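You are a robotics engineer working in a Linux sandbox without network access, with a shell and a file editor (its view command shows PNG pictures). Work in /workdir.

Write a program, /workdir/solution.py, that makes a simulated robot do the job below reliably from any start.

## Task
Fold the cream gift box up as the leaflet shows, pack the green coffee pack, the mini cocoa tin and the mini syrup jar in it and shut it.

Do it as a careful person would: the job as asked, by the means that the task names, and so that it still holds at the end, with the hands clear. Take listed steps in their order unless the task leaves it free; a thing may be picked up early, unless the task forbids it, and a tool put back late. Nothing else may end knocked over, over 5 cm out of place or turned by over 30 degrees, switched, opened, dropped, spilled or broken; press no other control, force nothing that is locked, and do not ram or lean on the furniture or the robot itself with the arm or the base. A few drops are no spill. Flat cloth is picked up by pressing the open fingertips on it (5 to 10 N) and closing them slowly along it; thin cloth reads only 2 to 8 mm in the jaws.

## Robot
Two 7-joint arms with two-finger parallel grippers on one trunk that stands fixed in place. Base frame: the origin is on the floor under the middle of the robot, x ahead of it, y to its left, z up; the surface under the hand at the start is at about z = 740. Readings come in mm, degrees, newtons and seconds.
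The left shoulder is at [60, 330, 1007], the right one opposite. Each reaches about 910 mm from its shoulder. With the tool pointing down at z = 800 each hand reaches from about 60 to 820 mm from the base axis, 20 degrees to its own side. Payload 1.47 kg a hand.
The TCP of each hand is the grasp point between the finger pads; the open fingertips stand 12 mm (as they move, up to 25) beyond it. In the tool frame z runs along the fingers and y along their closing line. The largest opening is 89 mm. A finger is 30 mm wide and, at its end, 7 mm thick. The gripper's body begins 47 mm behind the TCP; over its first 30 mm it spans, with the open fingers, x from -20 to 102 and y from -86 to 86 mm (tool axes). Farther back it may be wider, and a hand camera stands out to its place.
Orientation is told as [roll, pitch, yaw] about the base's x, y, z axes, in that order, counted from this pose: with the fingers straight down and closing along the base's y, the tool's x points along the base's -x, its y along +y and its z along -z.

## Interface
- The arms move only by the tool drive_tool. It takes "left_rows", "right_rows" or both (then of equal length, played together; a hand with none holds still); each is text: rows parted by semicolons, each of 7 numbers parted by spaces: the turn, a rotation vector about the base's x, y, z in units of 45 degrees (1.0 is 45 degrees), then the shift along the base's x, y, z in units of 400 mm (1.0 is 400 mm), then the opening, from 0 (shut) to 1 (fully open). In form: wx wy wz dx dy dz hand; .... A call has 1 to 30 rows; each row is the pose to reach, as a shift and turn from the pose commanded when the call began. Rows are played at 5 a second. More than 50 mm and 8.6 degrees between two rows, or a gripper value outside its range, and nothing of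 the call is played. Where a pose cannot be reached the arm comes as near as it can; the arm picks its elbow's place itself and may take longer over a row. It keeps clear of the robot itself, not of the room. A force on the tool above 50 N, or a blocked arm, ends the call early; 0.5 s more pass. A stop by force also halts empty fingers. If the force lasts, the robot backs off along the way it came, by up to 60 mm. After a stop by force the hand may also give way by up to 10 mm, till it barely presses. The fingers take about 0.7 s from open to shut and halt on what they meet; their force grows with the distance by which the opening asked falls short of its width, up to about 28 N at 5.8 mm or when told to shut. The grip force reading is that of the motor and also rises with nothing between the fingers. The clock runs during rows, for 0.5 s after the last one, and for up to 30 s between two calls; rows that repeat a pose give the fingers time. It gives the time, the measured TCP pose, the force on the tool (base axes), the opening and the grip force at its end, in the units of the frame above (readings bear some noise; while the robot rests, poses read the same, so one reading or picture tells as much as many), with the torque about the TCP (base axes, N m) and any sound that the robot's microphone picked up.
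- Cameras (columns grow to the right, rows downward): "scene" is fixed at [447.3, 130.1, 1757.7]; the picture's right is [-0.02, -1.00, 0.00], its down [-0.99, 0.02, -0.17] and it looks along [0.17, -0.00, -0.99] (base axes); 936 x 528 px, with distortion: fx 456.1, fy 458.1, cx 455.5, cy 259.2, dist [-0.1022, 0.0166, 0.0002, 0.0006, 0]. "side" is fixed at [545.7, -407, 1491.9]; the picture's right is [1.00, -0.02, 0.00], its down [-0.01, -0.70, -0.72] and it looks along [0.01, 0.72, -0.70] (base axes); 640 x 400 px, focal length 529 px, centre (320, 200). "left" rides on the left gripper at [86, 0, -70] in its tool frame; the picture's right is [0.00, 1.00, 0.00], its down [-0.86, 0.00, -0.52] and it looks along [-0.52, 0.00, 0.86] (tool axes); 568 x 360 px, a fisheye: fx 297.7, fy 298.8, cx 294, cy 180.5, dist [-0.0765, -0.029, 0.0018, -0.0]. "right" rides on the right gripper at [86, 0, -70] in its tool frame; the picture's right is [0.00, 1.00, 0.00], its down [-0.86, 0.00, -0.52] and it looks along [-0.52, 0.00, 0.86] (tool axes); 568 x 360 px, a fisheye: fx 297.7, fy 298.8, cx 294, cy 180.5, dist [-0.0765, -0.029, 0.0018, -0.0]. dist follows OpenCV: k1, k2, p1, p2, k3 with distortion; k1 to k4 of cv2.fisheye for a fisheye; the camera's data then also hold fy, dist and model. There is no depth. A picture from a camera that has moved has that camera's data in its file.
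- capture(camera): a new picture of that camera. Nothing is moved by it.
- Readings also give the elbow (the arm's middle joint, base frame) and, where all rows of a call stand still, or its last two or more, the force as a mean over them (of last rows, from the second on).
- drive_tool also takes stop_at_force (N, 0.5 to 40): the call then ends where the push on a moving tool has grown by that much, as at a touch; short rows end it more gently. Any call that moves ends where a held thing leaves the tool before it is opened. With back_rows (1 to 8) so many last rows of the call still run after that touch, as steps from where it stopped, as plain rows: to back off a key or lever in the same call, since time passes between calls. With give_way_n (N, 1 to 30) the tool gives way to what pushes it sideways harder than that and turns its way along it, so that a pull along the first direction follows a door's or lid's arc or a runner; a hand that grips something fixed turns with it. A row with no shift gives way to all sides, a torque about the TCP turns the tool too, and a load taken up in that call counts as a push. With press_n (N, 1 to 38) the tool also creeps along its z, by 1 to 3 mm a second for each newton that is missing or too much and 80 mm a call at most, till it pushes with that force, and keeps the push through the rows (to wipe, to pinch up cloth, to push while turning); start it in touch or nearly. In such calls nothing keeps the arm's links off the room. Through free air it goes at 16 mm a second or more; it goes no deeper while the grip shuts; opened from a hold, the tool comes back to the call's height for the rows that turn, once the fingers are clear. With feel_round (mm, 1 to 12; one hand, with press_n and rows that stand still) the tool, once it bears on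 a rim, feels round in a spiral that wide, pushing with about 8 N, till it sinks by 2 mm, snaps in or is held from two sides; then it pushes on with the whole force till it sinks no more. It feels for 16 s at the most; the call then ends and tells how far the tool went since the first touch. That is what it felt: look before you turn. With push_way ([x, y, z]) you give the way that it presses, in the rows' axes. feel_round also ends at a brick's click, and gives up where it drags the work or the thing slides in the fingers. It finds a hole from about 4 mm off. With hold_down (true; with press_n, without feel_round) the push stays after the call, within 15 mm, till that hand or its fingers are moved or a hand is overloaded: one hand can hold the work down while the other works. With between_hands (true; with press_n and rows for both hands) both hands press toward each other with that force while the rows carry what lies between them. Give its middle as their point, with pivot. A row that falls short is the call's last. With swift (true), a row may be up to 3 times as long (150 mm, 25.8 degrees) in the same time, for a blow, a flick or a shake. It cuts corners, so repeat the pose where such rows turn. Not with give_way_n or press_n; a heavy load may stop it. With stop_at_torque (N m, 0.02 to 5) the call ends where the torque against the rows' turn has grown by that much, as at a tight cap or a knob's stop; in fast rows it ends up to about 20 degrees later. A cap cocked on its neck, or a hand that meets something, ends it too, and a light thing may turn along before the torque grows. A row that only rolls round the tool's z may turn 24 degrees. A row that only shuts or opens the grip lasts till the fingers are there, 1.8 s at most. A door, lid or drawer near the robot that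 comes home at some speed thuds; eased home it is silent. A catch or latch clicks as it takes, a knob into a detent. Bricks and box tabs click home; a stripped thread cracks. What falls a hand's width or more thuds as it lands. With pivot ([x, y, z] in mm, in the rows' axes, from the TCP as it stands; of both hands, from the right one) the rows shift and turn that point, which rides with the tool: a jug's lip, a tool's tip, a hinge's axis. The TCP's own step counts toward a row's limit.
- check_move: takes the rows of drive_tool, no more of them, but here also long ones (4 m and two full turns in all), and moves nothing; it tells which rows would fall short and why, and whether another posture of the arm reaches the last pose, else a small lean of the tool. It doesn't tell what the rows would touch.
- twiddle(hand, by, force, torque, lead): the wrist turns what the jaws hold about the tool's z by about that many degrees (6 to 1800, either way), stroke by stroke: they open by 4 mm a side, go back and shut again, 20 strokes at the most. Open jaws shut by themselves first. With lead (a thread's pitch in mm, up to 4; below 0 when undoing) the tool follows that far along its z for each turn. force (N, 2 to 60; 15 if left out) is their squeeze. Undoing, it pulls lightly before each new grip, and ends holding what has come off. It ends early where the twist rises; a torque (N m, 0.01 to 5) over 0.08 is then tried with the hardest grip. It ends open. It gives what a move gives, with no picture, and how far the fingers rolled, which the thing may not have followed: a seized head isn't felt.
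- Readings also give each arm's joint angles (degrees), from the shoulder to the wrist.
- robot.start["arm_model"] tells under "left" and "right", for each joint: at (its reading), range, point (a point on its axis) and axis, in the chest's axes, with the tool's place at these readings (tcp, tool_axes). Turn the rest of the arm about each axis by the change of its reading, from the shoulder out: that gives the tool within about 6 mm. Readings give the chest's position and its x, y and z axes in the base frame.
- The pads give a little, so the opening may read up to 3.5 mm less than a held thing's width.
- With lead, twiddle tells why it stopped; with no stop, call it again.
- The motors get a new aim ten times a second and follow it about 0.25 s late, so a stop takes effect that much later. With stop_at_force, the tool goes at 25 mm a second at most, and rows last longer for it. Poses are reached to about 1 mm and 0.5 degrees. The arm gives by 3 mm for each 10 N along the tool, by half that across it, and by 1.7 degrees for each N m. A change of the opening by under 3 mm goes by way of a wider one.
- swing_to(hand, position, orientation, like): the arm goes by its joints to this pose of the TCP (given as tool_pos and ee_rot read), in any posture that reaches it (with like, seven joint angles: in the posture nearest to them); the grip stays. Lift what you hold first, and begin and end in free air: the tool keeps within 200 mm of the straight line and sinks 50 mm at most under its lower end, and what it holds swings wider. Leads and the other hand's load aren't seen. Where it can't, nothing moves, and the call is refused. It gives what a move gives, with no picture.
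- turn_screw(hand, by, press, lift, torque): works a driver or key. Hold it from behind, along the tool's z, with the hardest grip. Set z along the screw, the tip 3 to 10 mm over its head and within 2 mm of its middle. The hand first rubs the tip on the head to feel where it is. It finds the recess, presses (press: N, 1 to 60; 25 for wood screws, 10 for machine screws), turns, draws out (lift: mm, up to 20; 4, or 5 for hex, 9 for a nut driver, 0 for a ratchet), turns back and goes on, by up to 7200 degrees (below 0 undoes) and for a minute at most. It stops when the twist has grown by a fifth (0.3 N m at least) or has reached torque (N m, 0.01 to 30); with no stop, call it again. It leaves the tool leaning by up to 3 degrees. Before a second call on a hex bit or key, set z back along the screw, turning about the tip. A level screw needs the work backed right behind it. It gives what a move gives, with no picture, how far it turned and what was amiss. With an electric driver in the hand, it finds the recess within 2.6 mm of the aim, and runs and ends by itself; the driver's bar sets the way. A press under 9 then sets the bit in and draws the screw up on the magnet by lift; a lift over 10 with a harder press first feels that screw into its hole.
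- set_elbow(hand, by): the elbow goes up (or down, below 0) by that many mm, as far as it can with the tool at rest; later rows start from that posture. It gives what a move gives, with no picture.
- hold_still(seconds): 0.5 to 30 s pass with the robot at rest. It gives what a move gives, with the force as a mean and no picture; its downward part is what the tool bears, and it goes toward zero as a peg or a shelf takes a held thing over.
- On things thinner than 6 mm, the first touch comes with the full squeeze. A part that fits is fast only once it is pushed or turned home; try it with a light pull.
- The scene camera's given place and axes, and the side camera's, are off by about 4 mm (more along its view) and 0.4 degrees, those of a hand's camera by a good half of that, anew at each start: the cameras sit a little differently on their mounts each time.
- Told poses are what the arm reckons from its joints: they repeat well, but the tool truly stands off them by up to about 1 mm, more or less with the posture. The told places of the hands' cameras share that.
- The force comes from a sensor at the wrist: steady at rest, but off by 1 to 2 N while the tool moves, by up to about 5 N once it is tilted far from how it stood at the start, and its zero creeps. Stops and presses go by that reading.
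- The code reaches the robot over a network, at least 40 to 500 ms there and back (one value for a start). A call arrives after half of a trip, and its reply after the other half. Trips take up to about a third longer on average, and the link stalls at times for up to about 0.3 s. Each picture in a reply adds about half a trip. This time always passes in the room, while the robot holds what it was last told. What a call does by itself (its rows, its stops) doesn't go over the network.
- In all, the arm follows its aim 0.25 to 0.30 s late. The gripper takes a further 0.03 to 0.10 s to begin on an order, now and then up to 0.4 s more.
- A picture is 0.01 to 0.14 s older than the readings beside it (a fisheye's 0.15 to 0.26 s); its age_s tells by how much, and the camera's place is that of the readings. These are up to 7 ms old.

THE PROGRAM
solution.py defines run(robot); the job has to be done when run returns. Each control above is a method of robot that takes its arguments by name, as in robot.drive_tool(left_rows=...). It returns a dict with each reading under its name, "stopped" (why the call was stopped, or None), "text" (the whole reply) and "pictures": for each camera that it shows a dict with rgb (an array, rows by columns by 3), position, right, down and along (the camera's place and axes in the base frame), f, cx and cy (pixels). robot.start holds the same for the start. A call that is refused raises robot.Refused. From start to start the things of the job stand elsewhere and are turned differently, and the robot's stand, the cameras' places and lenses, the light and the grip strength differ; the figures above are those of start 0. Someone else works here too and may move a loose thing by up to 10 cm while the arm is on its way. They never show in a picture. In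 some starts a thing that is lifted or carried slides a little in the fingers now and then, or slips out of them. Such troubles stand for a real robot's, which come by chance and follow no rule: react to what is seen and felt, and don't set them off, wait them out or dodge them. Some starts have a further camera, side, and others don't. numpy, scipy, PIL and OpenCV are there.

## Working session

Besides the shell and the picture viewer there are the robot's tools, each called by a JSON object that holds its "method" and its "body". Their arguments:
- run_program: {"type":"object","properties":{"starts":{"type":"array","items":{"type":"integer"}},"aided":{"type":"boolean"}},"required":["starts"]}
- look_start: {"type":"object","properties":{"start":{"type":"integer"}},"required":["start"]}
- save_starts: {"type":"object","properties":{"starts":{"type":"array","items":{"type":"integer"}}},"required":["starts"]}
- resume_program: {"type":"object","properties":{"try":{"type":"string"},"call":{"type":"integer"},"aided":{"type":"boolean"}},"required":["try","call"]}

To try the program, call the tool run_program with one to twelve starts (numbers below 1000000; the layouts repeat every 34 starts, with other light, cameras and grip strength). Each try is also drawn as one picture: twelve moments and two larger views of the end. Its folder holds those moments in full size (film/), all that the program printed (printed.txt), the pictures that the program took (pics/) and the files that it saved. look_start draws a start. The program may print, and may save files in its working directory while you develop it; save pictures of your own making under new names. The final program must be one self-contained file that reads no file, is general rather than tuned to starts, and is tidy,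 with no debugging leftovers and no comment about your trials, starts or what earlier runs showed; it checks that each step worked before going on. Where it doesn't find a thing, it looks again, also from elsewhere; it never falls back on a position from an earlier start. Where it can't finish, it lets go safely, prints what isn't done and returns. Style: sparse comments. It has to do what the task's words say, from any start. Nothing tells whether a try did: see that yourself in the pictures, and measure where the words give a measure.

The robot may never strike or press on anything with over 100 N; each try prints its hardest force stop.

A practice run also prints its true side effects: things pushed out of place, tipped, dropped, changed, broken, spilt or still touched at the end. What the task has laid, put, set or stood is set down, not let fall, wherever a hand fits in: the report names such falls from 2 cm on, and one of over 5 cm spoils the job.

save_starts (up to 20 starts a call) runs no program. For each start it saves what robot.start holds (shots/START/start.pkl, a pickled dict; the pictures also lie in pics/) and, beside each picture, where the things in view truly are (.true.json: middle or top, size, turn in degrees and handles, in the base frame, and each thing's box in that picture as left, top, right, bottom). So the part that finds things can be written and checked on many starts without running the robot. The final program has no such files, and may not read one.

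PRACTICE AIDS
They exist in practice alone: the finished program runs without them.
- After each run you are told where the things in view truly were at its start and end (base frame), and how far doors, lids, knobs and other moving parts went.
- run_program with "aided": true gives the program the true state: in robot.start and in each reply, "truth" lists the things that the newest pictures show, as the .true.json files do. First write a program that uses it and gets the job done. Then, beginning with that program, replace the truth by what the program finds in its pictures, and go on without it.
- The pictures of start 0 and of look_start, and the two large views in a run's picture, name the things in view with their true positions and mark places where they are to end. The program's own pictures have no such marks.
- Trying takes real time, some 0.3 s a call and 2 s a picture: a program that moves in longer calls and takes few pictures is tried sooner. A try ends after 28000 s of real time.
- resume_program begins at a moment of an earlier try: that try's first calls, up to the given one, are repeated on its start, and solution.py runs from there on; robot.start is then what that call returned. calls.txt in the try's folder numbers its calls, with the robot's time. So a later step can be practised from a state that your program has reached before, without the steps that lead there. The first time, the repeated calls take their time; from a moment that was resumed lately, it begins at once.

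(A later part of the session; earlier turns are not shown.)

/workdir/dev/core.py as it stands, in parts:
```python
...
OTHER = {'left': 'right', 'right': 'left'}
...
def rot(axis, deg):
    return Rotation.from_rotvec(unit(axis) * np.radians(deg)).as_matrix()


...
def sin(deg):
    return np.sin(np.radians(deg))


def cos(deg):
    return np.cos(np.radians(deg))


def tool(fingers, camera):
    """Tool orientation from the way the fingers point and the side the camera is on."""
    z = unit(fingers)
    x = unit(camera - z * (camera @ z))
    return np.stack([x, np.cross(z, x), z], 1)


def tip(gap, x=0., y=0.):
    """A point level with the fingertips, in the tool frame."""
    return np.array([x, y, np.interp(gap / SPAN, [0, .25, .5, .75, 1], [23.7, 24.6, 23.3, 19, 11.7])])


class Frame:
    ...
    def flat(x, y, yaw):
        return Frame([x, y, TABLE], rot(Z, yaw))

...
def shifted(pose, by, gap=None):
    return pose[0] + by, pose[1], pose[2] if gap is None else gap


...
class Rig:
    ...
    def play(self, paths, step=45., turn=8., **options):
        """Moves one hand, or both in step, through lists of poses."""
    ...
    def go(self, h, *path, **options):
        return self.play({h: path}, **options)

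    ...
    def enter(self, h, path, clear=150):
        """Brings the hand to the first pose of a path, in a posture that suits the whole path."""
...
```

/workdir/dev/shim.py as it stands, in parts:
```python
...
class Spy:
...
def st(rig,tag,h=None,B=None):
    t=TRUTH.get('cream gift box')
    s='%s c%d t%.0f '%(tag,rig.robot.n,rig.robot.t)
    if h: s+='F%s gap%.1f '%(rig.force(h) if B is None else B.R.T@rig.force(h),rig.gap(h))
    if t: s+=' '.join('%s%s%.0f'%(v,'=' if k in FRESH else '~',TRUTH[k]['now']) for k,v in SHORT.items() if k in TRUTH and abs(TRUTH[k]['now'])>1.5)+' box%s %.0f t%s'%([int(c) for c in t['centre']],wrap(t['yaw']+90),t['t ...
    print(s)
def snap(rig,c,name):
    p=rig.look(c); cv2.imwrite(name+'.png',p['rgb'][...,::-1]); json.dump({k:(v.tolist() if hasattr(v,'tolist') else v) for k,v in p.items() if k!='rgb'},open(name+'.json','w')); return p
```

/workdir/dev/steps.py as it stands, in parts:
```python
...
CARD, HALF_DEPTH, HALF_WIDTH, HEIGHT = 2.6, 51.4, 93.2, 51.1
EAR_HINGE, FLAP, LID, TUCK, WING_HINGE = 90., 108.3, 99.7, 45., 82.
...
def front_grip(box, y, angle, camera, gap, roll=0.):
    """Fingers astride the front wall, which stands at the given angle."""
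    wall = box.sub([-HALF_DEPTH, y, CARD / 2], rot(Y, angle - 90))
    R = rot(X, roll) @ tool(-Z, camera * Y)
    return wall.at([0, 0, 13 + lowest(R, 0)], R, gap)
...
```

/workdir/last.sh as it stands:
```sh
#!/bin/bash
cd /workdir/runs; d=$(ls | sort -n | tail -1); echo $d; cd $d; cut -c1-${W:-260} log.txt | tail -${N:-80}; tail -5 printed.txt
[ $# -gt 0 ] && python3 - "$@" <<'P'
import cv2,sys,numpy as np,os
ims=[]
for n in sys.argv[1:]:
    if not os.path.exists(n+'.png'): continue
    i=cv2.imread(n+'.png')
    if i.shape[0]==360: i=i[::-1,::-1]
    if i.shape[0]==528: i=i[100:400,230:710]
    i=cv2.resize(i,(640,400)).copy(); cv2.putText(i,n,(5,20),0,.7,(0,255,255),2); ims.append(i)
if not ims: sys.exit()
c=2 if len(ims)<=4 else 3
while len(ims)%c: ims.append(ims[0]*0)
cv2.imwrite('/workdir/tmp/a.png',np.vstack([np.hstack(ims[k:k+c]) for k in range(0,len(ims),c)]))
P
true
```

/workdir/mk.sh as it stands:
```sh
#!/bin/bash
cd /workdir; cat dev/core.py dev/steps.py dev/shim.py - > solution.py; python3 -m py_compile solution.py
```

View /workdir/tmp/a.png

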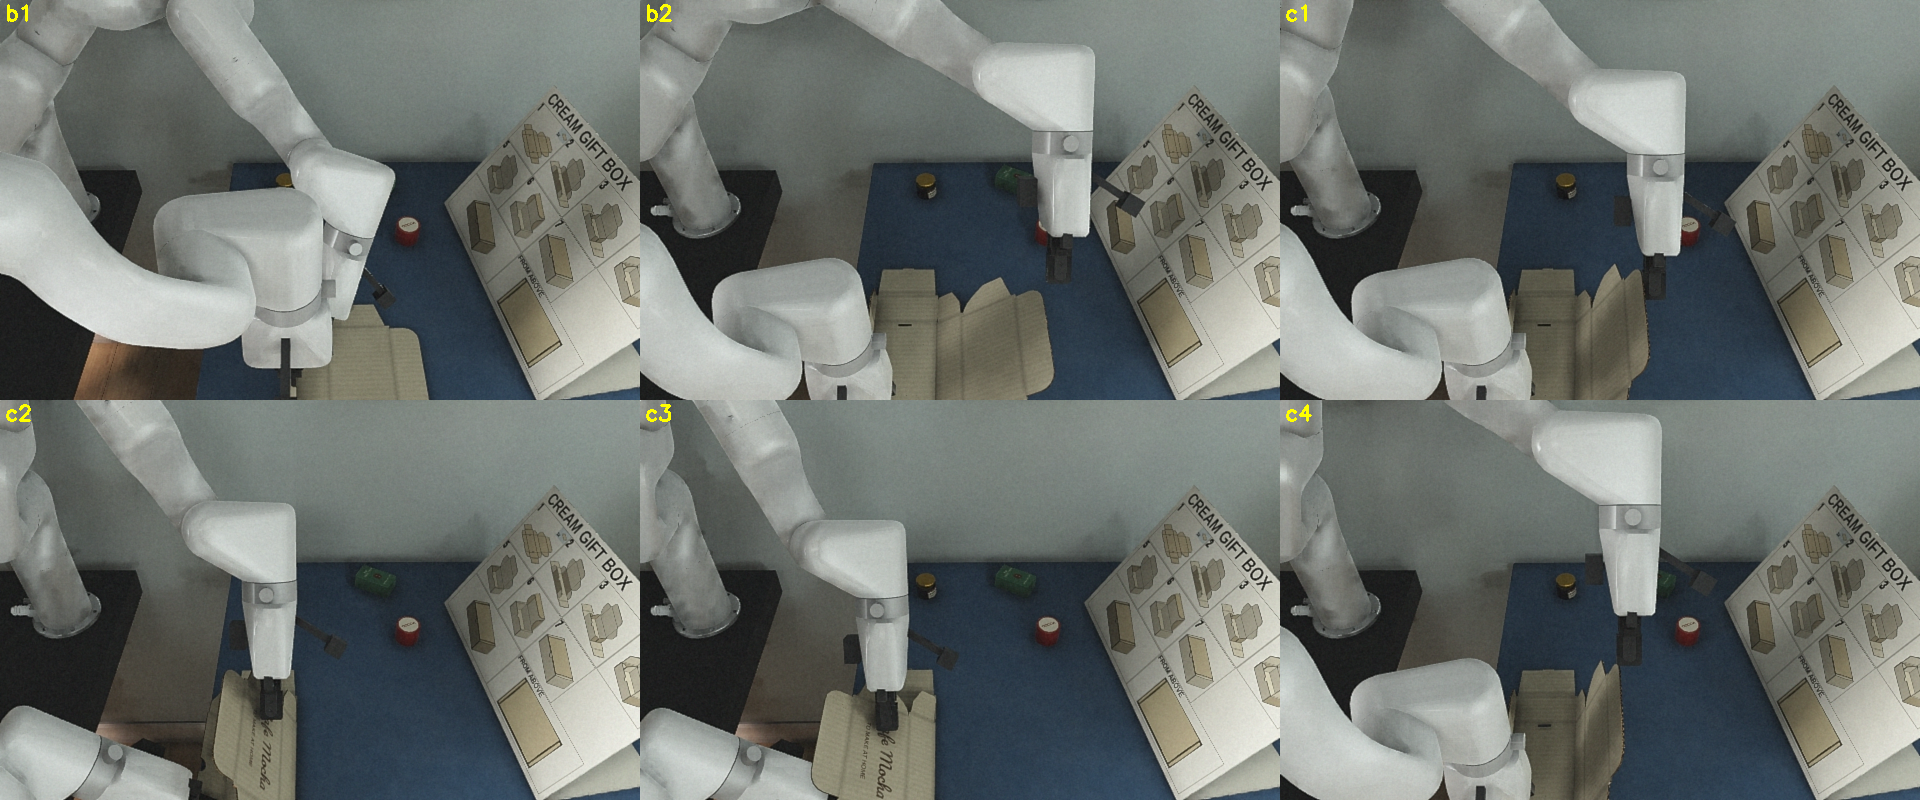

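```bash
cd /workdir
for r in 022 023; do sed -n '/^def run/,$p' runs/${r}_start0/solution.py; cut -c1-230 runs/${r}_start0/log.txt | grep -n -i "ear" | head -30; done; tail -2 runs/028_start0/calls.txt
```

```text
def run(robot):
    b=Bot(robot); b.cap('right'); B=boxnow(b)
    R=rot(Y,-20)@frame(-Z,-X); q=np.array([-15,0,23.7])
    def P(th,r=42):
        a=np.radians(th); return at(B,[-51.4-r*np.cos(a)-1.3*np.sin(a),-30,1.3+r*np.sin(a)-1.3*np.cos(a)],R,q,0)
    b.play({'right':[at(B,[-35,-30,75],frame(-Z,-X),q,0),at(B,[-110,-30,75],R,q,0),at(B,[-110,-30,20],R,q,0)]})
    b.play({'right':[P(t,38) for t in (60,80,100,120,135,145)]},step=6); print(whereq(b,B,'right',q),F(b,'right'),state(b))
    b.play({'right':[P(t,38) for t in (155,162)]},step=6); print(whereq(b,B,'right',q),F(b,'right'),state(b))
    b.play({'right':[P(t,42) for t in (135,110,85,60)]+[at(B,[-110,-60,110],R,q,0)]},step=15); print(state(b))
    B=boxnow(b)
    W=rot(Y,-18); n,a,up=W@X,-Y,W@Z; o=np.array([-51.4,-90,1.3]); R=frame(-up,a)
    def S(a0,c,G,z=14): g=G/88.7; return at(B,o+a*a0+n*c+up*z,R,[0,0,reach(g)],g)
    swing(b,'right',S(35,-32,26,100))
    b.play({'right':[S(35,-32,26)]})
    b.play({'right':[S(33,-10,26),S(28,9,26)]},step=8); print('ear1',F(b,'right'),state(b))
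    b.play({'right':[S(-9,9,26)]},step=8); print('ear2',F(b,'right'),state(b)); b.cap('right','a')
    b.play({'right':[S(-15,6,20)]},step=3); print('ear3',F(b,'right'),state(b)); b.show('right')
    b.play({'right':[S(-15,2,12)]},step=3); print('ear4',F(b,'right'),state(b)); b.show('right'); print(b.r['right_finger_force']); b.cap('right','b')
    b.play({'right':[S(-15,9,26),S(20,9,26),S(45,9,26),S(45,9,26,90)]},step=15); print('ear rest',state(b)); b.cap('right','c')
    B=boxnow(b); Bf=sub(B,0,-201.5,90); Bf=sub(Bf,0,0,0)
    b.play({'right':[Bf.tip([-30,0,70],R0,.4)]})
    lift(b,'right',Bf,108,4,[[(5,3,4),(9,3,8)],[(14,4,12),(20,5,16),(28,6,20)],[(36,8,25),(45,10,25)]],g=.4,roll=8)
    b.play({'right':[Bf.tip([-20,0,60],rot(Y,-25)@R0,.4),Bf.tip([-50,0,60],rot(Y,-25)@R0,.4)]},step=15); print('rest',state(b)); b.cap('right','d')
1:[-21.9 -29.1  28.4] [-6.3 -3.2  6.3] {'front wall': 138.8, 'Rfront ear': -7.6, 'Lfront ear': -7.6}[[575.0, 110.0, 741.0], -75.0, 0]
2:[-13.7 -28.2  25.1] [-7.8 -5.  14. ] {'front wall': 145.5, 'Louter wall': 1.1, 'Lback ear': 1.2, 'Rfront ear': -22.9, 'Lfront ear': -22.9}[[578.0, 111.0, 741.0], -73.0, 0]
3:{'front wall': 79.5, 'Louter wall': 1.1, 'Lback ear': 1.2, 'Rfront ear': -8.8, 'Lfront ear': -8.8}[[579.0, 111.0, 741.0], -73.0, 0]
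5:ear1 [-1.  -0.8  0.3] {'front wall': 83.9, 'Louter wall': 1.1, 'Lback ear': 1.2, 'Rfront ear': 66.5, 'Lfront ear': -8.8}[[579.0, 111.0, 741.0], -73.0, 0]
6:ear2 [ 0.4 -0.5  0.7] {'front wall': 74.1, 'Louter wall': 1.1, 'Lback ear': 1.2, 'Rfront ear': 138.4, 'Lfront ear': -8.8}[[579.0, 111.0, 741.0], -73.0, 0]
7:ear3 [0.1 0.3 0.5] {'front wall': 72.2, 'Louter wall': 1.1, 'Lback ear': 1.2, 'Rfront ear': 153.4, 'Lfront ear': -8.8}[[579.0, 111.0, 741.0], -73.0, 0]
9:ear4 [0.1 0.6 1.2] {'front wall': 72.5, 'Louter wall': 1.1, 'Lback ear': 1.2, 'Rfront ear': 167.5, 'Lfront ear': -8.8}[[579.0, 111.0, 741.0], -73.0, 0]
12:ear rest {'front wall': 72.0, 'Louter wall': 1.1, 'Lback ear': 1.2, 'Rfront ear': 86.4, 'Lfront ear': -8.8}[[579.0, 111.0, 741.0], -73.0, 0]
19:roll 124.2 [ 1.9 20.6  6.5] [ -0.8 -20.4   0.9] F [-5.2  1.6  1.7] {'front wall': 72.0, 'Lback ear': 1.1, 'Rfront ear': 86.4, 'Router wall': 2.9, 'Lfront ear': -8.8, 'Rwall top': 1.3}[[579.0, 111.0, 741.0], -73.0, 0]
20:swap 125.7 [-2.4 19.7  6.3] [  1.5 -21.2   0.5] F [-6.   1.6  1.3] {'front wall': 72.0, 'Lback ear': 1.1, 'Rfront ear': 86.4, 'Router wall': 3.0, 'Lfront ear': -8.8, 'Rwall top': 1.4}[[579.0, 111.0, 741.0], -73.0, 0]
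21:th9 126.7 [ 0.7 19.9 17.8] [  4.5 -21.2  13.8] F [-3.9 -0.6  0.4] {'front wall': 72.0, 'Lback ear': 1.1, 'Rfront ear': 86.4, 'Router wall': 5.9, 'Lfront ear': -8.8, 'Rwall top': 5.6, 'Rinner wall': 5.1}[[579.0, 111.0, 741.0], -73.
22:th28 128.7 [18.6 19.7 46.9] [ 20.5 -21.7  45.7] F [-2.6 -0.5  0.9] {'front wall': 72.0, 'Lback ear': 1.1, 'Rfront ear': 86.4, 'Router wall': 18.0, 'Lfront ear': -8.8, 'Rwall top': 13.5, 'Rinner wall': 12.4}[[579.0, 111.0, 741.0], 
23:th45 130.6 [41.5 20.5 67.5] [ 41.5 -21.   67.3] F [-0.9  0.3  0.3] {'front wall': 72.0, 'Lback ear': 1.1, 'Rfront ear': 86.4, 'Router wall': 37.6, 'Lfront ear': -8.7, 'Rwall top': 10.9, 'Rinner wall': 9.8}[[579.0, 111.0, 741.0], -
24:rest {'front wall': 72.0, 'Lback ear': 1.1, 'Rfront ear': 86.4, 'Router wall': 37.6, 'Lfront ear': -8.7}[[579.0, 111.0, 741.0], -73.0, 0]
def run(robot):
    b=Bot(robot); b.cap('right'); B=boxnow(b); Bs=sub(B,0,-93.2,90)
    g=.4; q=np.array([-15,0,reach(g)]); R=rot(Y,-25)@R0
    def P(th,r=96): a=np.radians(th); return at(Bs,[-r*np.cos(a)-1.3*np.sin(a),0,1.3+r*np.sin(a)-1.3*np.cos(a)],R,q,g)
    b.play({'right':[at(Bs,[-125,0,14],R,q,g),at(Bs,[-103,0,14],R,q,g)]},step=15)
    b.play({'right':[P(t,102) for t in (20,30,40)]+[P(t,98) for t in (50,60,70,80,90)]},step=15); print('up',F(b,'right'),state(b)); b.cap('right','a'); print(state(b))
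    def T(ph,r=40): a=np.radians(ph); return at(Bs,[r*np.sin(a)-1.3*np.cos(a),0,52.4+r*np.cos(a)+1.3*np.sin(a)],R,q,g)
    b.play({'right':[T(20),T(40)]},step=10); print('top40',F(b,'right'),state(b))
    R=R0
    b.play({'right':[T(60),T(80),T(95)]},step=10); print('top95',F(b,'right'),state(b)); b.cap('right','b'); print(state(b))
    b.play({'right':[T(60,45),T(20,55),P(70,112),P(50,120),at(Bs,[-100,0,130],R,q,g)]},step=20); b.cap('right','c'); print('rest',state(b)); b.cap('side','d'); print(state(b))
1:up [ 0.7 -0.3  0.8] {'Lback ear': 1.1, 'Lfront ear': -8.7, 'front wall': 72.0, 'Rinner wall': 6.7, 'Rwall top': 7.6, 'Router wall': 84.3, 'Rfront ear': 87.3}[[579.0, 111.0, 741.0], -73.0, 0]
2:{'Lback ear': 1.1, 'Lfront ear': -8.7, 'front wall': 72.0, 'Rinner wall': 6.7, 'Rwall top': 7.6, 'Router wall': 84.3, 'Rfront ear': 87.3}[[579.0, 111.0, 741.0], -73.0, 0]
3:top40 [ 0.5 -1.   2.7] {'Lback ear': 1.1, 'Lfront ear': -8.7, 'front wall': 71.2, 'Rinner wall': 11.5, 'Rwall top': 14.0, 'Router wall': 98.4, 'Rfront ear': 120.9}[[579.0, 111.0, 741.0], -73.0, 0]
4:top95 [-0.1  1.1  5.4] {'Lback ear': 1.1, 'Lfront ear': -8.7, 'front wall': 67.1, 'Rinner wall': 9.2, 'Rwall top': 66.8, 'Router wall': 103.7, 'Rfront ear': 137.5}[[579.0, 111.0, 741.0], -73.0, 0]
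5:{'Lback ear': 1.1, 'Lfront ear': -8.7, 'front wall': 67.0, 'Rinner wall': 9.1, 'Rwall top': 66.8, 'Router wall': 103.7, 'Rfront ear': 137.3}[[579.0, 111.0, 741.0], -73.0, 0]
6:rest {'Lback ear': 1.1, 'Lfront ear': -8.7, 'front wall': 66.5, 'Rinner wall': 1.4, 'Rwall top': 31.6, 'Router wall': 103.7, 'Rfront ear': 137.3}[[579.0, 111.0, 741.0], -73.0, 0]
7:{'Lback ear': 1.1, 'Lfront ear': -8.7, 'front wall': 66.5, 'Rinner wall': 1.4, 'Rwall top': 31.6, 'Router wall': 103.7, 'Rfront ear': 137.3}[[579.0, 111.0, 741.0], -73.0, 0]
73 106.6 s drive_tool
74 106.7 s capture
```

```bash
cd /workdir; cat >> dev/steps.py <<'E'
def leaning(side, lean, toward=0.):
    """Fingers closing across the box, the camera on the robot's side, the hand leaning out to one side."""
    return rot(Y, -toward) @ rot(X, -side * lean) @ tool(-Z, -X)


def ear_sweep(box, side, end, wall_angle, height, angles):
    """The shut fingertips push an ear of the front (end -1) or back (end 1) wall round its hinge."""
    hinge = np.array([end * HALF_DEPTH, side * EAR_HINGE, CARD / 2])
    up = np.array([end * cos(wall_angle), 0, sin(wall_angle)])
    inward = np.array([-end * sin(wall_angle), 0, cos(wall_angle)])
    path = []
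    for a in angles:
        along, normal = cos(a) * side * Y + sin(a) * inward, cos(a) * inward - sin(a) * side * Y
        R = leaning(side, 50, np.interp(a, [60, 130], [0, 12]) * (end > 0))
        stand_off = max(normal @ R @ p for x in (-1, 1) for y in (-1, 1) for p in ([15 * x, 6 * y, 0], [8 * x, 13 * y, -10]))
        path.append(box.at(hinge + height * up + 30 * along - (stand_off + CARD / 2) * normal, R, 0))
    return path


def fold_side(rig, box, side, y, back):
    h = 'left' if side > 0 else 'right'

    def at(u, v, w, lean, gap=0.):
        return box.at([u, side * v, w], leaning(side, lean), gap, tip(gap, 0, -side * (gap / 2 + 3)))

    def tipped(angle):
        return shifted(front_grip(box, y, 90, -side, 0), box.R @ [1 - cos(angle), 0, sin(angle)] * 2 * HALF_DEPTH)

    angles = list(range(-20, 141, 20))
    rear, front = ear_sweep(box, side, 1, back, 18, angles), ear_sweep(box, side, -1, 90, 20, angles)
    rise = [at(-22, HALF_WIDTH + 92 * cos(a) + 6 * sin(a), 92 * sin(a) - 5 * cos(a), np.interp(a, [30, 90], [50, 25]))
            for a in range(15, 91, 15)]
    over = [at(-15, 90 - r * sin(a) + 5 * cos(a), 54 + r * cos(a), lean, gap)
            for a, r, lean, gap in ((20, 38, 20, 10), (40, 35, 15, 20), (60, 31, 10, 28), (80, 28, 5, 36), (90, 27, 0, 36))]
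    rig.enter(h, [at(90, 175, 60, 50), rear[0], rear[-1], front[0], at(-28, 225, 10, 50), rise[-1], at(-15, 63, 18, 0, 36)], clear=215)
    rig.go(h, *rear[:6], step=14)
    st(rig,'rear80',h); snap(rig,'side','e1')
    rig.go(h, *rear[6:], step=14)
    st(rig,'rear140',h); snap(rig,'side','e2')
    rig.go(h, *rear[-2:3:-1], at(15, 160, 35, 50), at(-60, 170, 35, 50), shifted(front[0], box.R @ [0, side * 40, 10]), step=25)
    st(rig,'rear rest',h)
    rig.go(h, *front, step=14)
    st(rig,'front140',h); snap(rig,'side','e3')
    rig.go(h, *front[-2:3:-1], at(-28, 170, 35, 50), at(-28, 228, 30, 50), at(-28, 228, 10, 50), step=25)
    st(rig,'front rest',h)
    rig.go(OTHER[h], tipped(14), tipped(27), step=18)
    rig.go(h, at(-25, 184, 10, 50), step=18)
    st(rig,'under',h); snap(rig,'side','e4')
    rig.go(OTHER[h], tipped(14), tipped(0), step=14)
    st(rig,'lowered',h)
    rig.go(h, *rise, step=14)
    st(rig,'risen',h); snap(rig,'side','e5'); snap(rig,h,'e6')
    for p in over:
        rig.go(h, p, step=8); st(rig,'over',h)
    snap(rig,'side','e7')
    for w in (44, 32, 20):
        rig.go(h, at(-15, 63, w, 0, 36), step=6); st(rig,'down',h)
    snap(rig,h,'e8')
    for g in (26, 18, 12, 8, 0):
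        rig.go(h, at(-15, 93 - max(g, 8), 20, 0, g) if g else shifted(rig.cmd[h],0,0), step=4); st(rig,'shut',h)
    snap(rig,h,'e9')


E
./mk.sh <<'E'
def run(robot):
    rig=Rig(Spy(robot)); rig.wall,rig.leaflet=499,800
    B=Frame.flat(465,-16,0)
    rig.cmd['right']=front_grip(B,-60,90,-1,0)
    fold_side(rig,Frame.flat(465,-14.5,0),1,-61.5,70)
E
```

```text
(no output)
```

{"method": "resume_program", "body": {"try": "028_start0", "call": 74, "aided": true}}

```text
start 0: the program ran to its end; ended at 150 s after 34 calls; force stops 0; side effects: gift front is still touched; gift left front ear is still touched; picture: runs/029_start0/film.png
truly, at the start (base frame, mm): cream gift box middle [500.0, 100.0, 741.0], turned -89.0 degrees; green coffee pack middle [675.0, 408.0, 756.0], turned -120.0 degrees; cream gift box inside top [504.0, 100.0, 743.0], turned -89.0 degrees; mini cocoa tin middle [722.0, 264.0, 758.0], turned 23.0 degrees; mini syrup jar middle [490.0, 388.0, 760.0], turned 74.0 degrees; cream gift box right front ear middle [428.0, -14.0, 741.0], turned to -0.0 degrees (shut 90.0, open 0.0); cream gift box right outer wall middle [503.0, -19.0, 741.0], turned to -0.0 degrees (shut 90.0, open 0.0); cream gift box front wall middle [424.0, 98.0, 741.0], turned to 0.0 degrees (shut 90.0, open 0.0); cream gift box right wall top middle [504.0, -48.0, 741.0], turned to -0.0 degrees (shut 90.0, open 0.0); cream gift box right inner wall middle [505.0, -76.0, 741.0], turned to 0.0 degrees (shut 90.0, open 0.0); cream gift box right back ear middle [579.0, -10.0, 741.0], turned to 0.0 degrees (shut 90.0, open 0.0); cream gift box back wall middle [577.0, 102.0, 741.0], turned to -0.0 degrees (shut 90.0, open 0.0); cream gift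 box left front ear middle [422.0, 210.0, 741.0], turned to -0.0 degrees (shut 90.0, open 0.0); cream gift box left outer wall middle [497.0, 219.0, 741.0], turned to -0.0 degrees (shut 90.0, open 0.0); cream gift box right lid wing middle [656.0, 3.0, 741.0], turned to 0.0 degrees (shut 90.0, open 0.0); cream gift box lid middle [653.0, 104.0, 741.0], turned to -0.0 degrees (shut 90.0, open 0.0)
truly, at the end (base frame, mm): cream gift box middle [466.0, -14.0, 742.0], turned -90.0 degrees; green coffee pack middle [675.0, 408.0, 756.0], turned -120.0 degrees; cream gift box inside top [470.0, -14.0, 743.0], turned -90.0 degrees; mini cocoa tin middle [722.0, 264.0, 758.0], turned 23.0 degrees; mini syrup jar middle [490.0, 388.0, 760.0], turned 74.0 degrees; cream gift box left front ear middle [436.0, 76.0, 767.0], turned to 89.3 degrees (shut 90.0, open 0.0); cream gift box right front ear middle [414.0, -126.0, 766.0], turned to 0.0 degrees (shut 90.0, open 0.0); cream gift box left outer wall middle [466.0, 105.0, 743.0], turned to 3.0 degrees (shut 90.0, open 0.0); cream gift box left back ear middle [508.0, 84.0, 772.0], turned to 69.0 degrees (shut 90.0, open 0.0); cream gift box front wall middle [414.0, -14.0, 767.0], turned to 89.1 degrees (shut 90.0, open 0.0); cream gift box left wall top middle [466.0, 133.0, 746.0], turned to 23.5 degrees (shut 90.0, open 0.0); cream gift box right outer wall middle [466.0, -133.0, 742.0], turned to 0.7 degrees (shut 90.0, open 0.0); cream gift box left inner wall middle [466.0, 159.0, 758.0], turned to -0.5 degrees (shut 90.0, open 0.0); cream gift box right wall top middle [466.0, -162.0, 743.0], turned to 0.2 degrees (shut 90.0, open 0.0); cream gift box left lid wing middle [557.0, 86.0, 835.0], turned to 0.9 degrees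 (shut 90.0, open 0.0); cream gift box back wall middle [527.0, -14.0, 765.0], turned to 66.9 degrees (shut 90.0, open 0.0)
truly, parts that move: cream gift box right front ear turns from 90 (shut) to 0 (open) degrees: -0 at the start, -0 to -0 on the way, 0 at the end; cream gift box right outer wall turns from 90 (shut) to 0 (open) degrees: -0 at the start, -0.5 to 0.7 on the way, 0.7 at the end; cream gift box front wall turns from 90 (shut) to 0 (open) degrees: 0 at the start, 0 to 89.6 on the way, 89.1 at the end; cream gift box right wall top turns from 90 (shut) to 0 (open) degrees: -0 at the start, -0 to 0.2 on the way, 0.2 at the end; cream gift box right inner wall turns from 90 (shut) to 0 (open) degrees: 0 at the start, 0 to 0 on the way, 0 at the end; cream gift box right back ear turns from 90 (shut) to 0 (open) degrees: 0 at the start, -0.7 to 0.3 on the way, -0.6 at the end; cream gift box back wall turns from 90 (shut) to 0 (open) degrees: -0 at the start, -0 to 140.7 on the way, 66.9 at the end; cream gift box left front ear turns from 90 (shut) to 0 (open) degrees: -0 at the start, -0 to 140.8 on the way, 89.3 at the end
```

```bash
cd /workdir; ./last.sh e1 e2 e3 e4 e5 e6 e7 e8 e9 | grep -v taken
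```

```text
029_start0
   swing left [-82. -47.  65. 137.  81. 107. 139.] [-79. -43.  65. 137.  79. 103. 139.] 112.3
   enter left 20
rear80 c4 t118 F[-0.9  0.4  0.4] gap0.0 F=89 B~70 Lbe=79 box[465, -14, 742] 0 t0
rear140 c6 t119 F[-1.4  0.4  0.6] gap0.0 F=89 B=70 Lbe=136 box[466, -15, 742] 0 t0
rear rest c8 t122 F[-1.1  0.   0.8] gap0.0 F=89 B=66 Lbe~136 box[465, -14, 742] 0 t0
front140 c9 t126 F[-0.7  0.7  0.7] gap0.0 F=89 B=67 Lfe=141 Lbe=69 box[465, -15, 742] 0 t0
front rest c11 t128 F[-1.1 -0.5  0.3] gap0.0 F=89 B=67 Lfe=71 Lbe~69 box[465, -14, 742] 0 t0
under c13 t131 F[-1.  -0.1  0.4] gap0.0 F=63 B~67 Lfe=71 Lbe=69 box[471, -15, 765] 0 t27
lowered c15 t133 F[-1.5  0.3 -0.1] gap0.0 F=89 B=67 Lfe=71 Lbe=69 Lo=12 Lt=6 Li=6 box[466, -15, 742] 0 t0
risen c16 t135 F[-0.8 -0.3  0.3] gap0.0 F=89 B~67 Lfe=71 Lbe=69 Lo=3 Lt=24 box[465, -15, 742] 0 t0
over c19 t137 F[-0.2  0.   0.2] gap10.4 F=89 B~67 Lfe=71 Lbe=69 Lo=3 Lt=24 box[466, -15, 742] 0 t0
over c20 t138 F[-0.3  0.1  0.4] gap19.7 F=89 B~67 Lfe=71 Lbe=69 Lo=3 Lt=24 box[466, -15, 742] 0 t0
over c21 t139 F[0.  0.1 0.5] gap28.1 F=89 B~67 Lfe=71 Lbe=69 Lo=3 Lt=24 box[466, -15, 742] 0 t0
over c22 t140 F[0.2 0.1 0.2] gap36.5 F=89 B~67 Lfe=71 Lbe=69 Lo=3 Lt=24 box[466, -15, 742] 0 t0
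over c23 t141 F[0.1 0.2 0.2] gap36.5 F=89 B~67 Lfe=71 Lbe=69 Lo=3 Lt=24 box[466, -15, 742] 0 t0
down c25 t142 F[ 0.  -0.1  0.1] gap36.5 F=89 B=67 Lfe=71 Lbe=69 Lo=3 Lt=24 box[466, -15, 742] 0 t0
down c26 t143 F[0.1 0.  0.1] gap36.5 F=89 B=67 Lfe=77 Lbe=69 Lo=3 Lt=24 box[466, -15, 742] 0 t0
down c27 t144 F[0.2 0.2 0.2] gap36.5 F=89 B=67 Lfe=77 Lbe=69 Lo=3 Lt=24 box[466, -15, 742] 0 t0
shut c29 t145 F[0.1 0.4 0.3] gap26.1 F=89 B=67 Lfe=84 Lbe=69 Lo=3 Lt=24 box[466, -15, 742] 0 t0
shut c30 t146 F[0.  0.3 0.4] gap17.7 F=89 B=67 Lfe=85 Lbe=69 Lo=3 Lt=24 box[466, -15, 742] 0 t0
shut c31 t147 F[-0.1  0.2  0.1] gap12.5 F=89 B=67 Lfe=85 Lbe=69 Lo=3 Lt=24 box[466, -15, 742] 0 t0
shut c32 t148 F[ 0.   0.1 -0.1] gap8.4 F=89 B=67 Lfe=85 Lbe=69 Lo=3 Lt=24 box[466, -15, 742] 0 t0
shut c33 t150 F[ 0.4 -2.6  0. ] gap3.2 F=89 B=67 Lfe=89 Lbe=69 Lo=3 Lt=24 box[466, -14, 742] 0 t0
```

View /workdir/tmp/a.png

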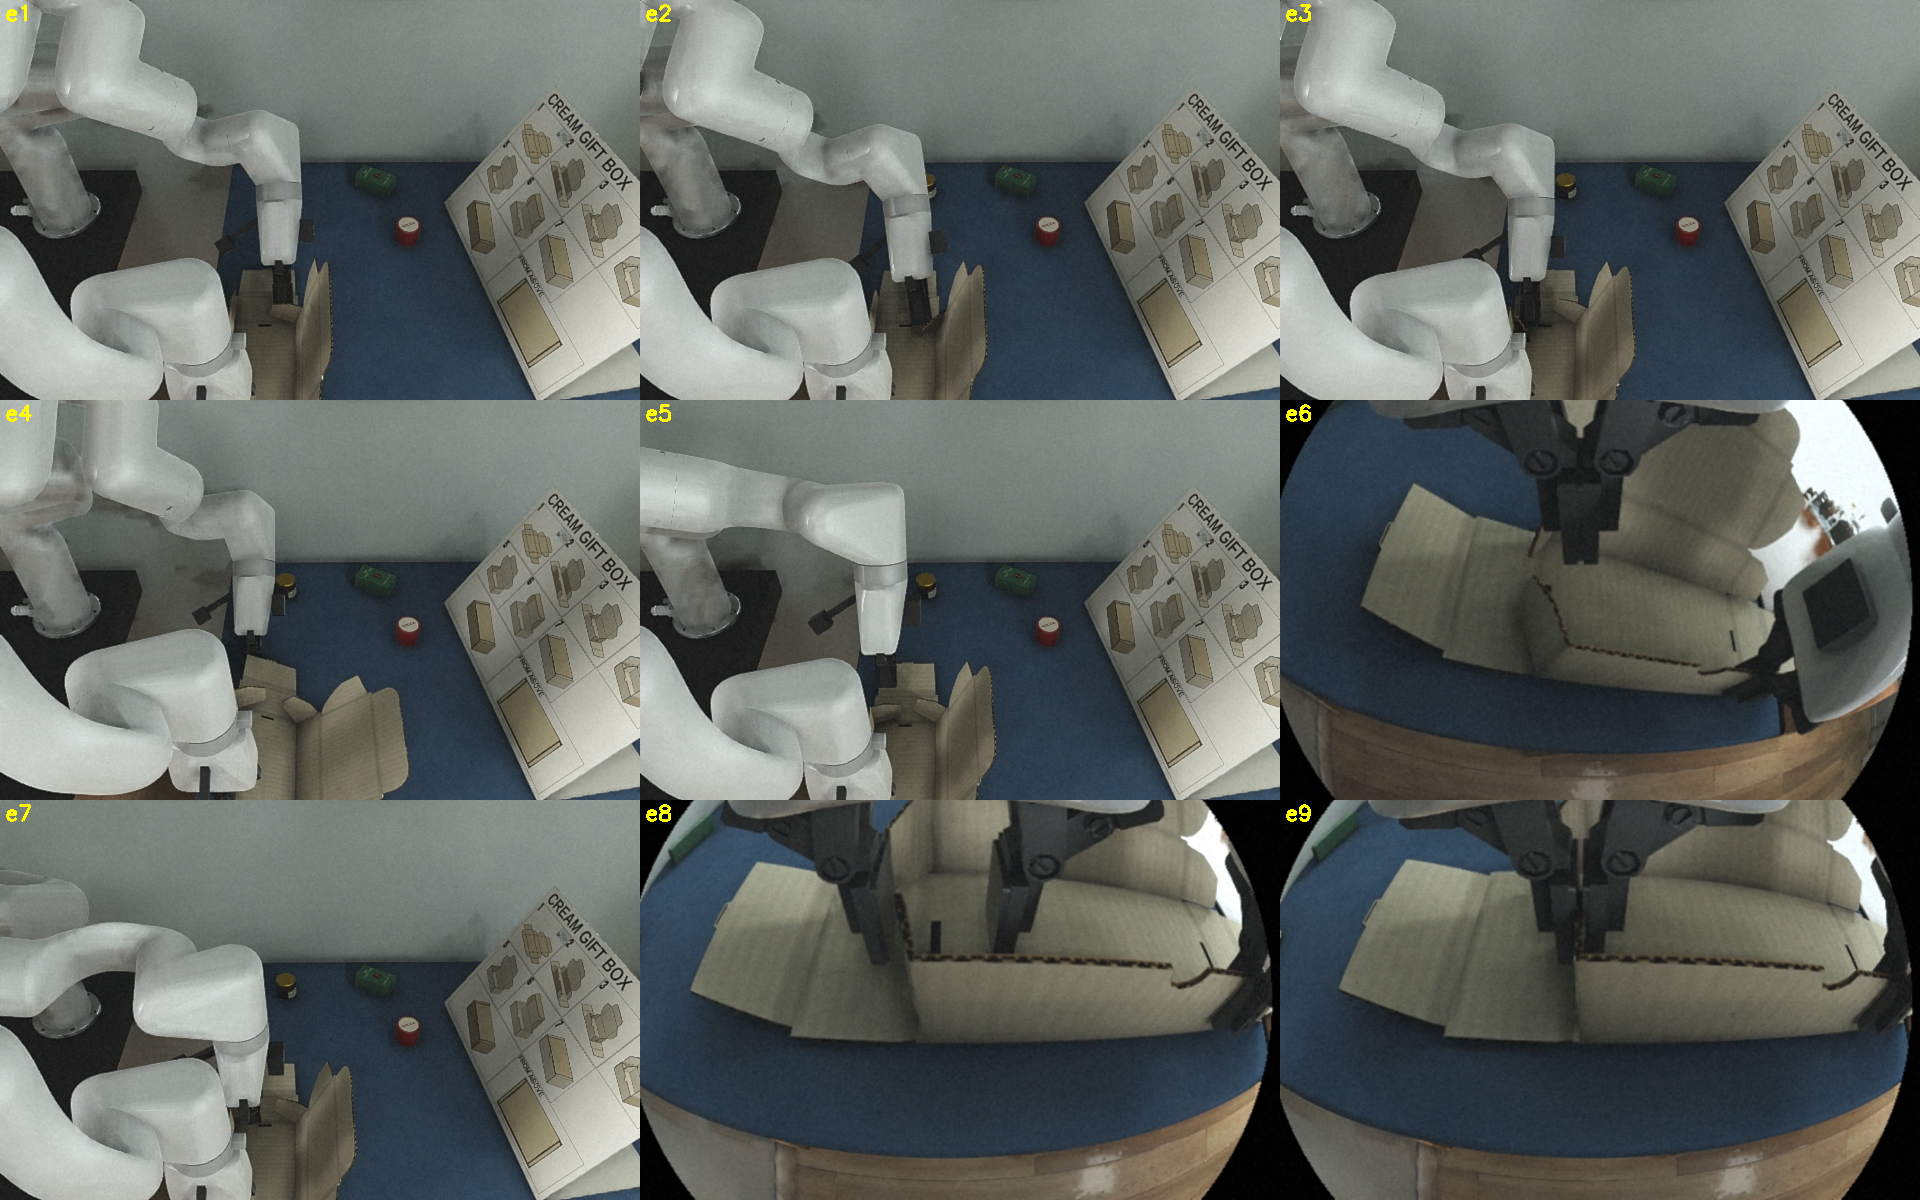

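```bash
cd /workdir; python3 - <<'E'
s=open('dev/steps.py').read()
s=s.replace('''    rise = [at(-22, HALF_WIDTH + 92 * cos(a) + 6 * sin(a), 92 * sin(a) - 5 * cos(a), np.interp(a, [30, 90], [50, 25]))
            for a in range(15, 91, 15)]
''','''    heel = tip(0, 0, -side * 13) - 10 * Z
    rise = [box.at([-22, side * (HALF_WIDTH + r * cos(a)), r * sin(a)], leaning(side, lean), 0, heel)
            for a, r, lean in ((20, 92, 50), (32, 93, 50), (45, 94, 45), (60, 95, 38), (75, 96, 30), (88, 97, 25))]
''')
open('dev/steps.py','w').write(s)
E
cat runs/029_start0/calls.txt | tail -36 | head -16 | tr '\n' ';'
./mk.sh <<'E'
def run(robot):
    rig=Rig(Spy(robot)); rig.wall,rig.leaflet=499,800
    B=Frame.flat(465,-16,0)
    rig.cmd['right']=front_grip(B,-60,90,-1,0)
    fold_side(rig,Frame.flat(465,-14.5,0),1,-61.5,70)
E
```

```text
73 106.6 s drive_tool;74 106.7 s capture;75 108.7 s drive_tool;76 112.3 s swing_to;77 114.5 s drive_tool;78 117.7 s drive_tool;79 117.8 s capture;80 119.0 s drive_tool;81 119.1 s capture;82 122.3 s drive_tool;83 125.5 s drive_tool;84 125.6 s capture;85 128.5 s drive_tool;86 129.9 s drive_tool;87 131.1 s drive_tool;88 131.2 s capture;
```

{"method": "resume_program", "body": {"try": "028_start0", "call": 74, "aided": true}}

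```text
start 0: the program ran to its end; ended at 151 s after 34 calls; force stops 0; side effects: gift front is still touched; gift left front ear is still touched; picture: runs/030_start0/film.png
truly, at the start (base frame, mm): cream gift box middle [500.0, 100.0, 741.0], turned -89.0 degrees; green coffee pack middle [675.0, 408.0, 756.0], turned -120.0 degrees; cream gift box inside top [504.0, 100.0, 743.0], turned -89.0 degrees; mini cocoa tin middle [722.0, 264.0, 758.0], turned 23.0 degrees; mini syrup jar middle [490.0, 388.0, 760.0], turned 74.0 degrees; cream gift box right front ear middle [428.0, -14.0, 741.0], turned to -0.0 degrees (shut 90.0, open 0.0); cream gift box right outer wall middle [503.0, -19.0, 741.0], turned to -0.0 degrees (shut 90.0, open 0.0); cream gift box front wall middle [424.0, 98.0, 741.0], turned to 0.0 degrees (shut 90.0, open 0.0); cream gift box right wall top middle [504.0, -48.0, 741.0], turned to -0.0 degrees (shut 90.0, open 0.0); cream gift box right inner wall middle [505.0, -76.0, 741.0], turned to 0.0 degrees (shut 90.0, open 0.0); cream gift box right back ear middle [579.0, -10.0, 741.0], turned to 0.0 degrees (shut 90.0, open 0.0); cream gift box back wall middle [577.0, 102.0, 741.0], turned to -0.0 degrees (shut 90.0, open 0.0); cream gift box left front ear middle [422.0, 210.0, 741.0], turned to -0.0 degrees (shut 90.0, open 0.0); cream gift box left outer wall middle [497.0, 219.0, 741.0], turned to -0.0 degrees (shut 90.0, open 0.0); cream gift box right lid wing middle [656.0, 3.0, 741.0], turned to 0.0 degrees (shut 90.0, open 0.0); cream gift box lid middle [653.0, 104.0, 741.0], turned to -0.0 degrees (shut 90.0, open 0.0)
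truly, at the end (base frame, mm): cream gift box middle [465.0, -14.0, 742.0], turned -90.0 degrees; green coffee pack middle [675.0, 408.0, 756.0], turned -120.0 degrees; cream gift box inside top [469.0, -14.0, 743.0], turned -90.0 degrees; mini cocoa tin middle [722.0, 264.0, 758.0], turned 23.0 degrees; mini syrup jar middle [490.0, 388.0, 760.0], turned 74.0 degrees; cream gift box left front ear middle [436.0, 76.0, 767.0], turned to 89.5 degrees (shut 90.0, open 0.0); cream gift box right front ear middle [413.0, -126.0, 766.0], turned to 0.0 degrees (shut 90.0, open 0.0); cream gift box left outer wall middle [465.0, 105.0, 744.0], turned to 4.8 degrees (shut 90.0, open 0.0); cream gift box left back ear middle [507.0, 84.0, 772.0], turned to 69.3 degrees (shut 90.0, open 0.0); cream gift box front wall middle [413.0, -14.0, 768.0], turned to 89.0 degrees (shut 90.0, open 0.0); cream gift box left wall top middle [465.0, 133.0, 748.0], turned to 34.9 degrees (shut 90.0, open 0.0); cream gift box left inner wall middle [465.0, 154.0, 766.0], turned to -0.2 degrees (shut 90.0, open 0.0); cream gift box right outer wall middle [465.0, -133.0, 742.0], turned to 0.8 degrees (shut 90.0, open 0.0); cream gift box right wall top middle [465.0, -162.0, 743.0], turned to 0.2 degrees (shut 90.0, open 0.0); cream gift box left lid wing middle [557.0, 86.0, 835.0], turned to 0.9 degrees (shut 90.0, open 0.0); cream gift box back wall middle [527.0, -14.0, 765.0], turned to 66.6 degrees (shut 90.0, open 0.0)
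truly, parts that move: cream gift box right front ear turns from 90 (shut) to 0 (open) degrees: -0 at the start, -0 to -0 on the way, 0 at the end; cream gift box right outer wall turns from 90 (shut) to 0 (open) degrees: -0 at the start, -0 to 0.8 on the way, 0.8 at the end; cream gift box front wall turns from 90 (shut) to 0 (open) degrees: 0 at the start, 0 to 89.6 on the way, 89 at the end; cream gift box right wall top turns from 90 (shut) to 0 (open) degrees: -0 at the start, -0 to 0.2 on the way, 0.2 at the end; cream gift box right inner wall turns from 90 (shut) to 0 (open) degrees: 0 at the start, 0 to 0 on the way, 0 at the end; cream gift box right back ear turns from 90 (shut) to 0 (open) degrees: 0 at the start, -0.7 to 0 on the way, -0.6 at the end; cream gift box back wall turns from 90 (shut) to 0 (open) degrees: -0 at the start, -0 to 70.4 on the way, 66.6 at the end; cream gift box left front ear turns from 90 (shut) to 0 (open) degrees: -0 at the start, -0 to 140.6 on the way, 89.5 at the end
```

```bash
cd /workdir; ./last.sh e5 e6 e7 e8 e9 | grep -v taken | tail -18
```

```text
front140 c9 t126 F[-0.7  0.6  0.6] gap0.0 F=89 B=66 Lfe=141 Lbe=69 box[465, -15, 742] 0 t0
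front rest c11 t128 F[-1.1 -0.3  0.4] gap0.0 F=89 B=66 Lfe=71 Lbe~69 box[465, -14, 742] 0 t0
under c13 t131 F[-1.  -0.1  0.4] gap0.0 F=63 B~66 Lfe=71 Lbe=69 box[471, -15, 765] 0 t27
lowered c15 t133 F[-1.3  0.2 -0.1] gap0.0 F=89 B=66 Lfe=71 Lbe=69 Lo=12 Lt=6 Li=6 box[466, -15, 742] 0 t0
risen c16 t135 F[-0.9 -0.2  0.3] gap0.0 F=89 B~66 Lfe=71 Lbe=69 Lo=5 Lt=35 box[465, -15, 742] 0 t0
over c19 t137 F[-0.3  0.2  0.3] gap10.4 F=89 B~66 Lfe=71 Lbe=69 Lo=5 Lt=35 box[465, -15, 742] 0 t0
over c20 t138 F[-0.3  0.1  0.3] gap19.7 F=89 B~66 Lfe=71 Lbe=69 Lo=5 Lt=35 box[465, -15, 742] 0 t0
over c21 t139 F[-0.1  0.   0.5] gap28.1 F=89 B~66 Lfe=71 Lbe=69 Lo=5 Lt=35 box[465, -15, 742] 0 t0
over c22 t140 F[0.1 0.1 0.3] gap36.5 F=89 B~66 Lfe=71 Lbe=69 Lo=5 Lt=35 box[465, -15, 742] 0 t0
over c23 t141 F[ 0.1  0.  -0.1] gap36.5 F=89 B~66 Lfe=71 Lbe=69 Lo=5 Lt=35 box[465, -15, 742] 0 t0
down c25 t142 F[ 0.  -0.1  0.2] gap36.5 F=89 B=66 Lfe=71 Lbe=69 Lo=5 Lt=35 box[465, -15, 742] 0 t0
down c26 t143 F[0.1 0.1 0.2] gap36.5 F=89 B=67 Lfe=78 Lbe=69 Lo=5 Lt=35 box[465, -15, 742] 0 t0
down c27 t144 F[0.4 0.1 0.3] gap36.5 F=89 B=67 Lfe=77 Lbe=69 Lo=5 Lt=35 box[465, -15, 742] 0 t0
shut c29 t145 F[0.2 0.3 0.2] gap26.1 F=89 B=67 Lfe=85 Lbe=69 Lo=5 Lt=35 box[465, -15, 742] 0 t0
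shut c30 t146 F[-0.1  0.4  0.3] gap17.7 F=89 B=67 Lfe=86 Lbe=69 Lo=5 Lt=35 box[465, -15, 742] 0 t0
shut c31 t148 F[0.1 0.1 0.1] gap12.5 F=89 B=67 Lfe=85 Lbe=69 Lo=5 Lt=35 box[465, -15, 742] 0 t0
shut c32 t149 F[0.1 0.1 0.2] gap8.4 F=89 B=67 Lfe=85 Lbe=69 Lo=5 Lt=35 box[465, -15, 742] 0 t0
shut c33 t150 F[ 0.2 -2.7  0. ] gap3.2 F=89 B=67 Lfe=90 Lbe=69 Lo=5 Lt=35 box[465, -14, 742] 0 t0
```

View /workdir/tmp/a.png

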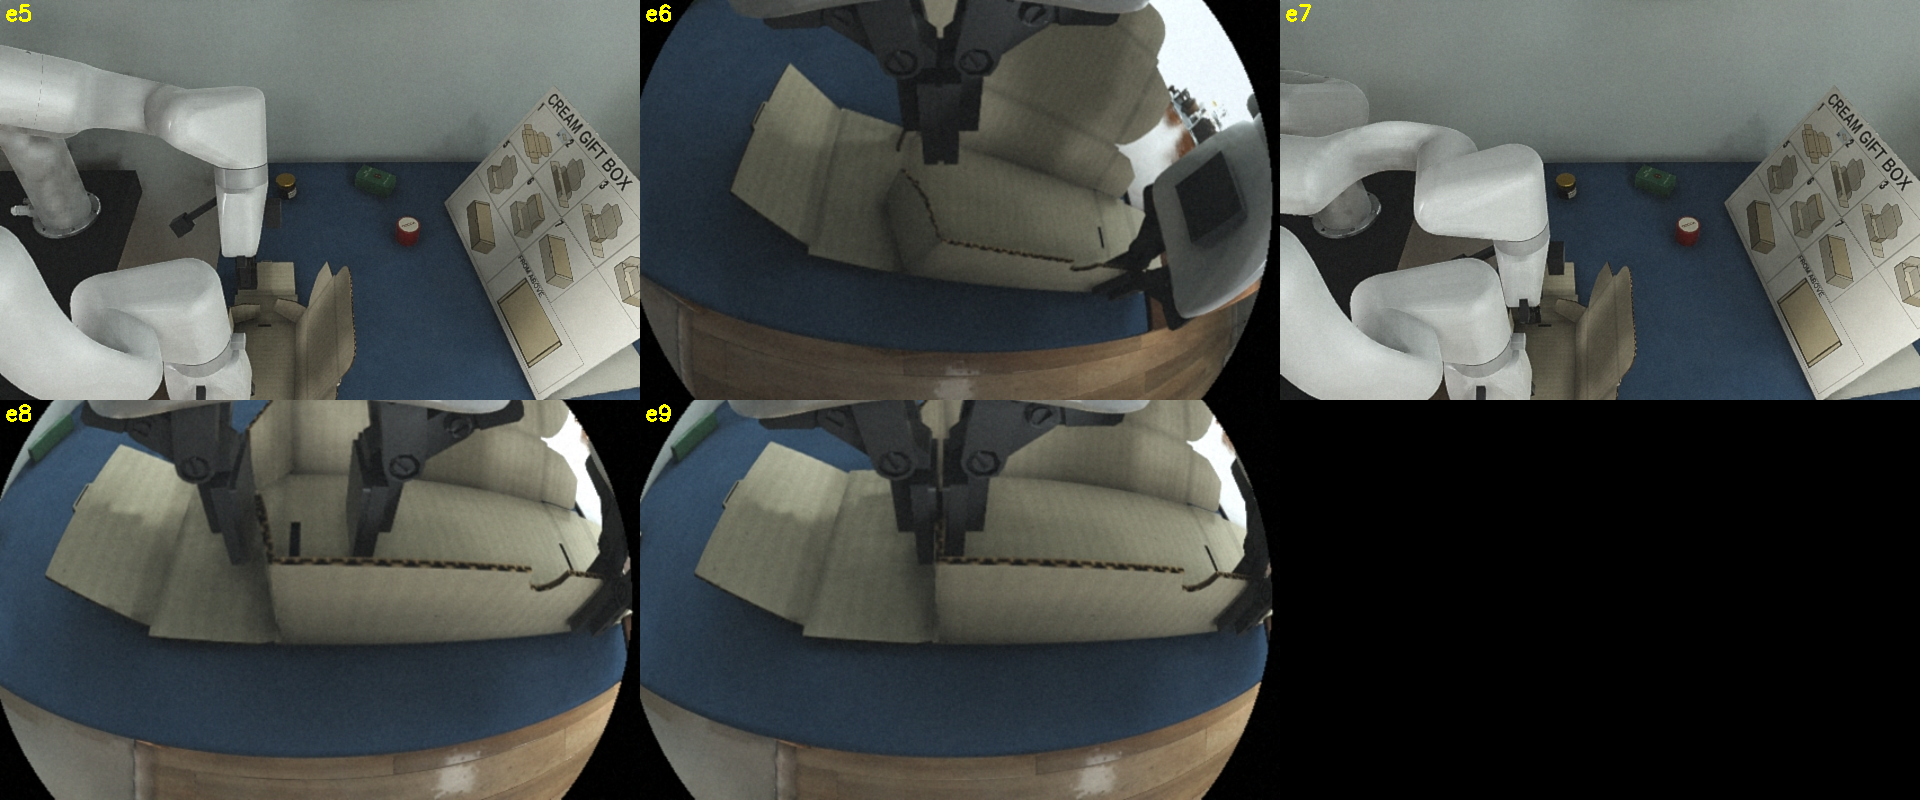

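```bash
cd /workdir; python3 - <<'E'
s=open('dev/steps.py').read()
s=s.replace("angles = list(range(-20, 141, 20))","angles = list(range(-20, 141, 20)) + [155]")
s=s.replace('''    rig.go(OTHER[h], tipped(14), tipped(0), step=14)
    st(rig,'lowered',h)
    rig.go(h, *rise, step=14)
''','''    rig.go(OTHER[h], front_grip(box, y, 63, -side, 0), step=10)
    st(rig,'lowered',h)
    rig.go(h, *rise[:3], step=14)
    st(rig,'45',h)
    rig.go(h, *rise[3:5], step=14)
    st(rig,'75',h)
    rig.play({h: rise[5:], OTHER[h]: [front_grip(box, y, 90, -side, 0)]}, step=10, turn=5)
''')
open('dev/steps.py','w').write(s)
E
./mk.sh <<'E'
def run(robot):
    rig=Rig(Spy(robot)); rig.wall,rig.leaflet=499,800
    B=Frame.flat(465,-16,0)
    rig.cmd['right']=front_grip(B,-60,90,-1,0)
    fold_side(rig,Frame.flat(465,-14.5,0),1,-61.5,70)
E
```

```text
(no output)
```

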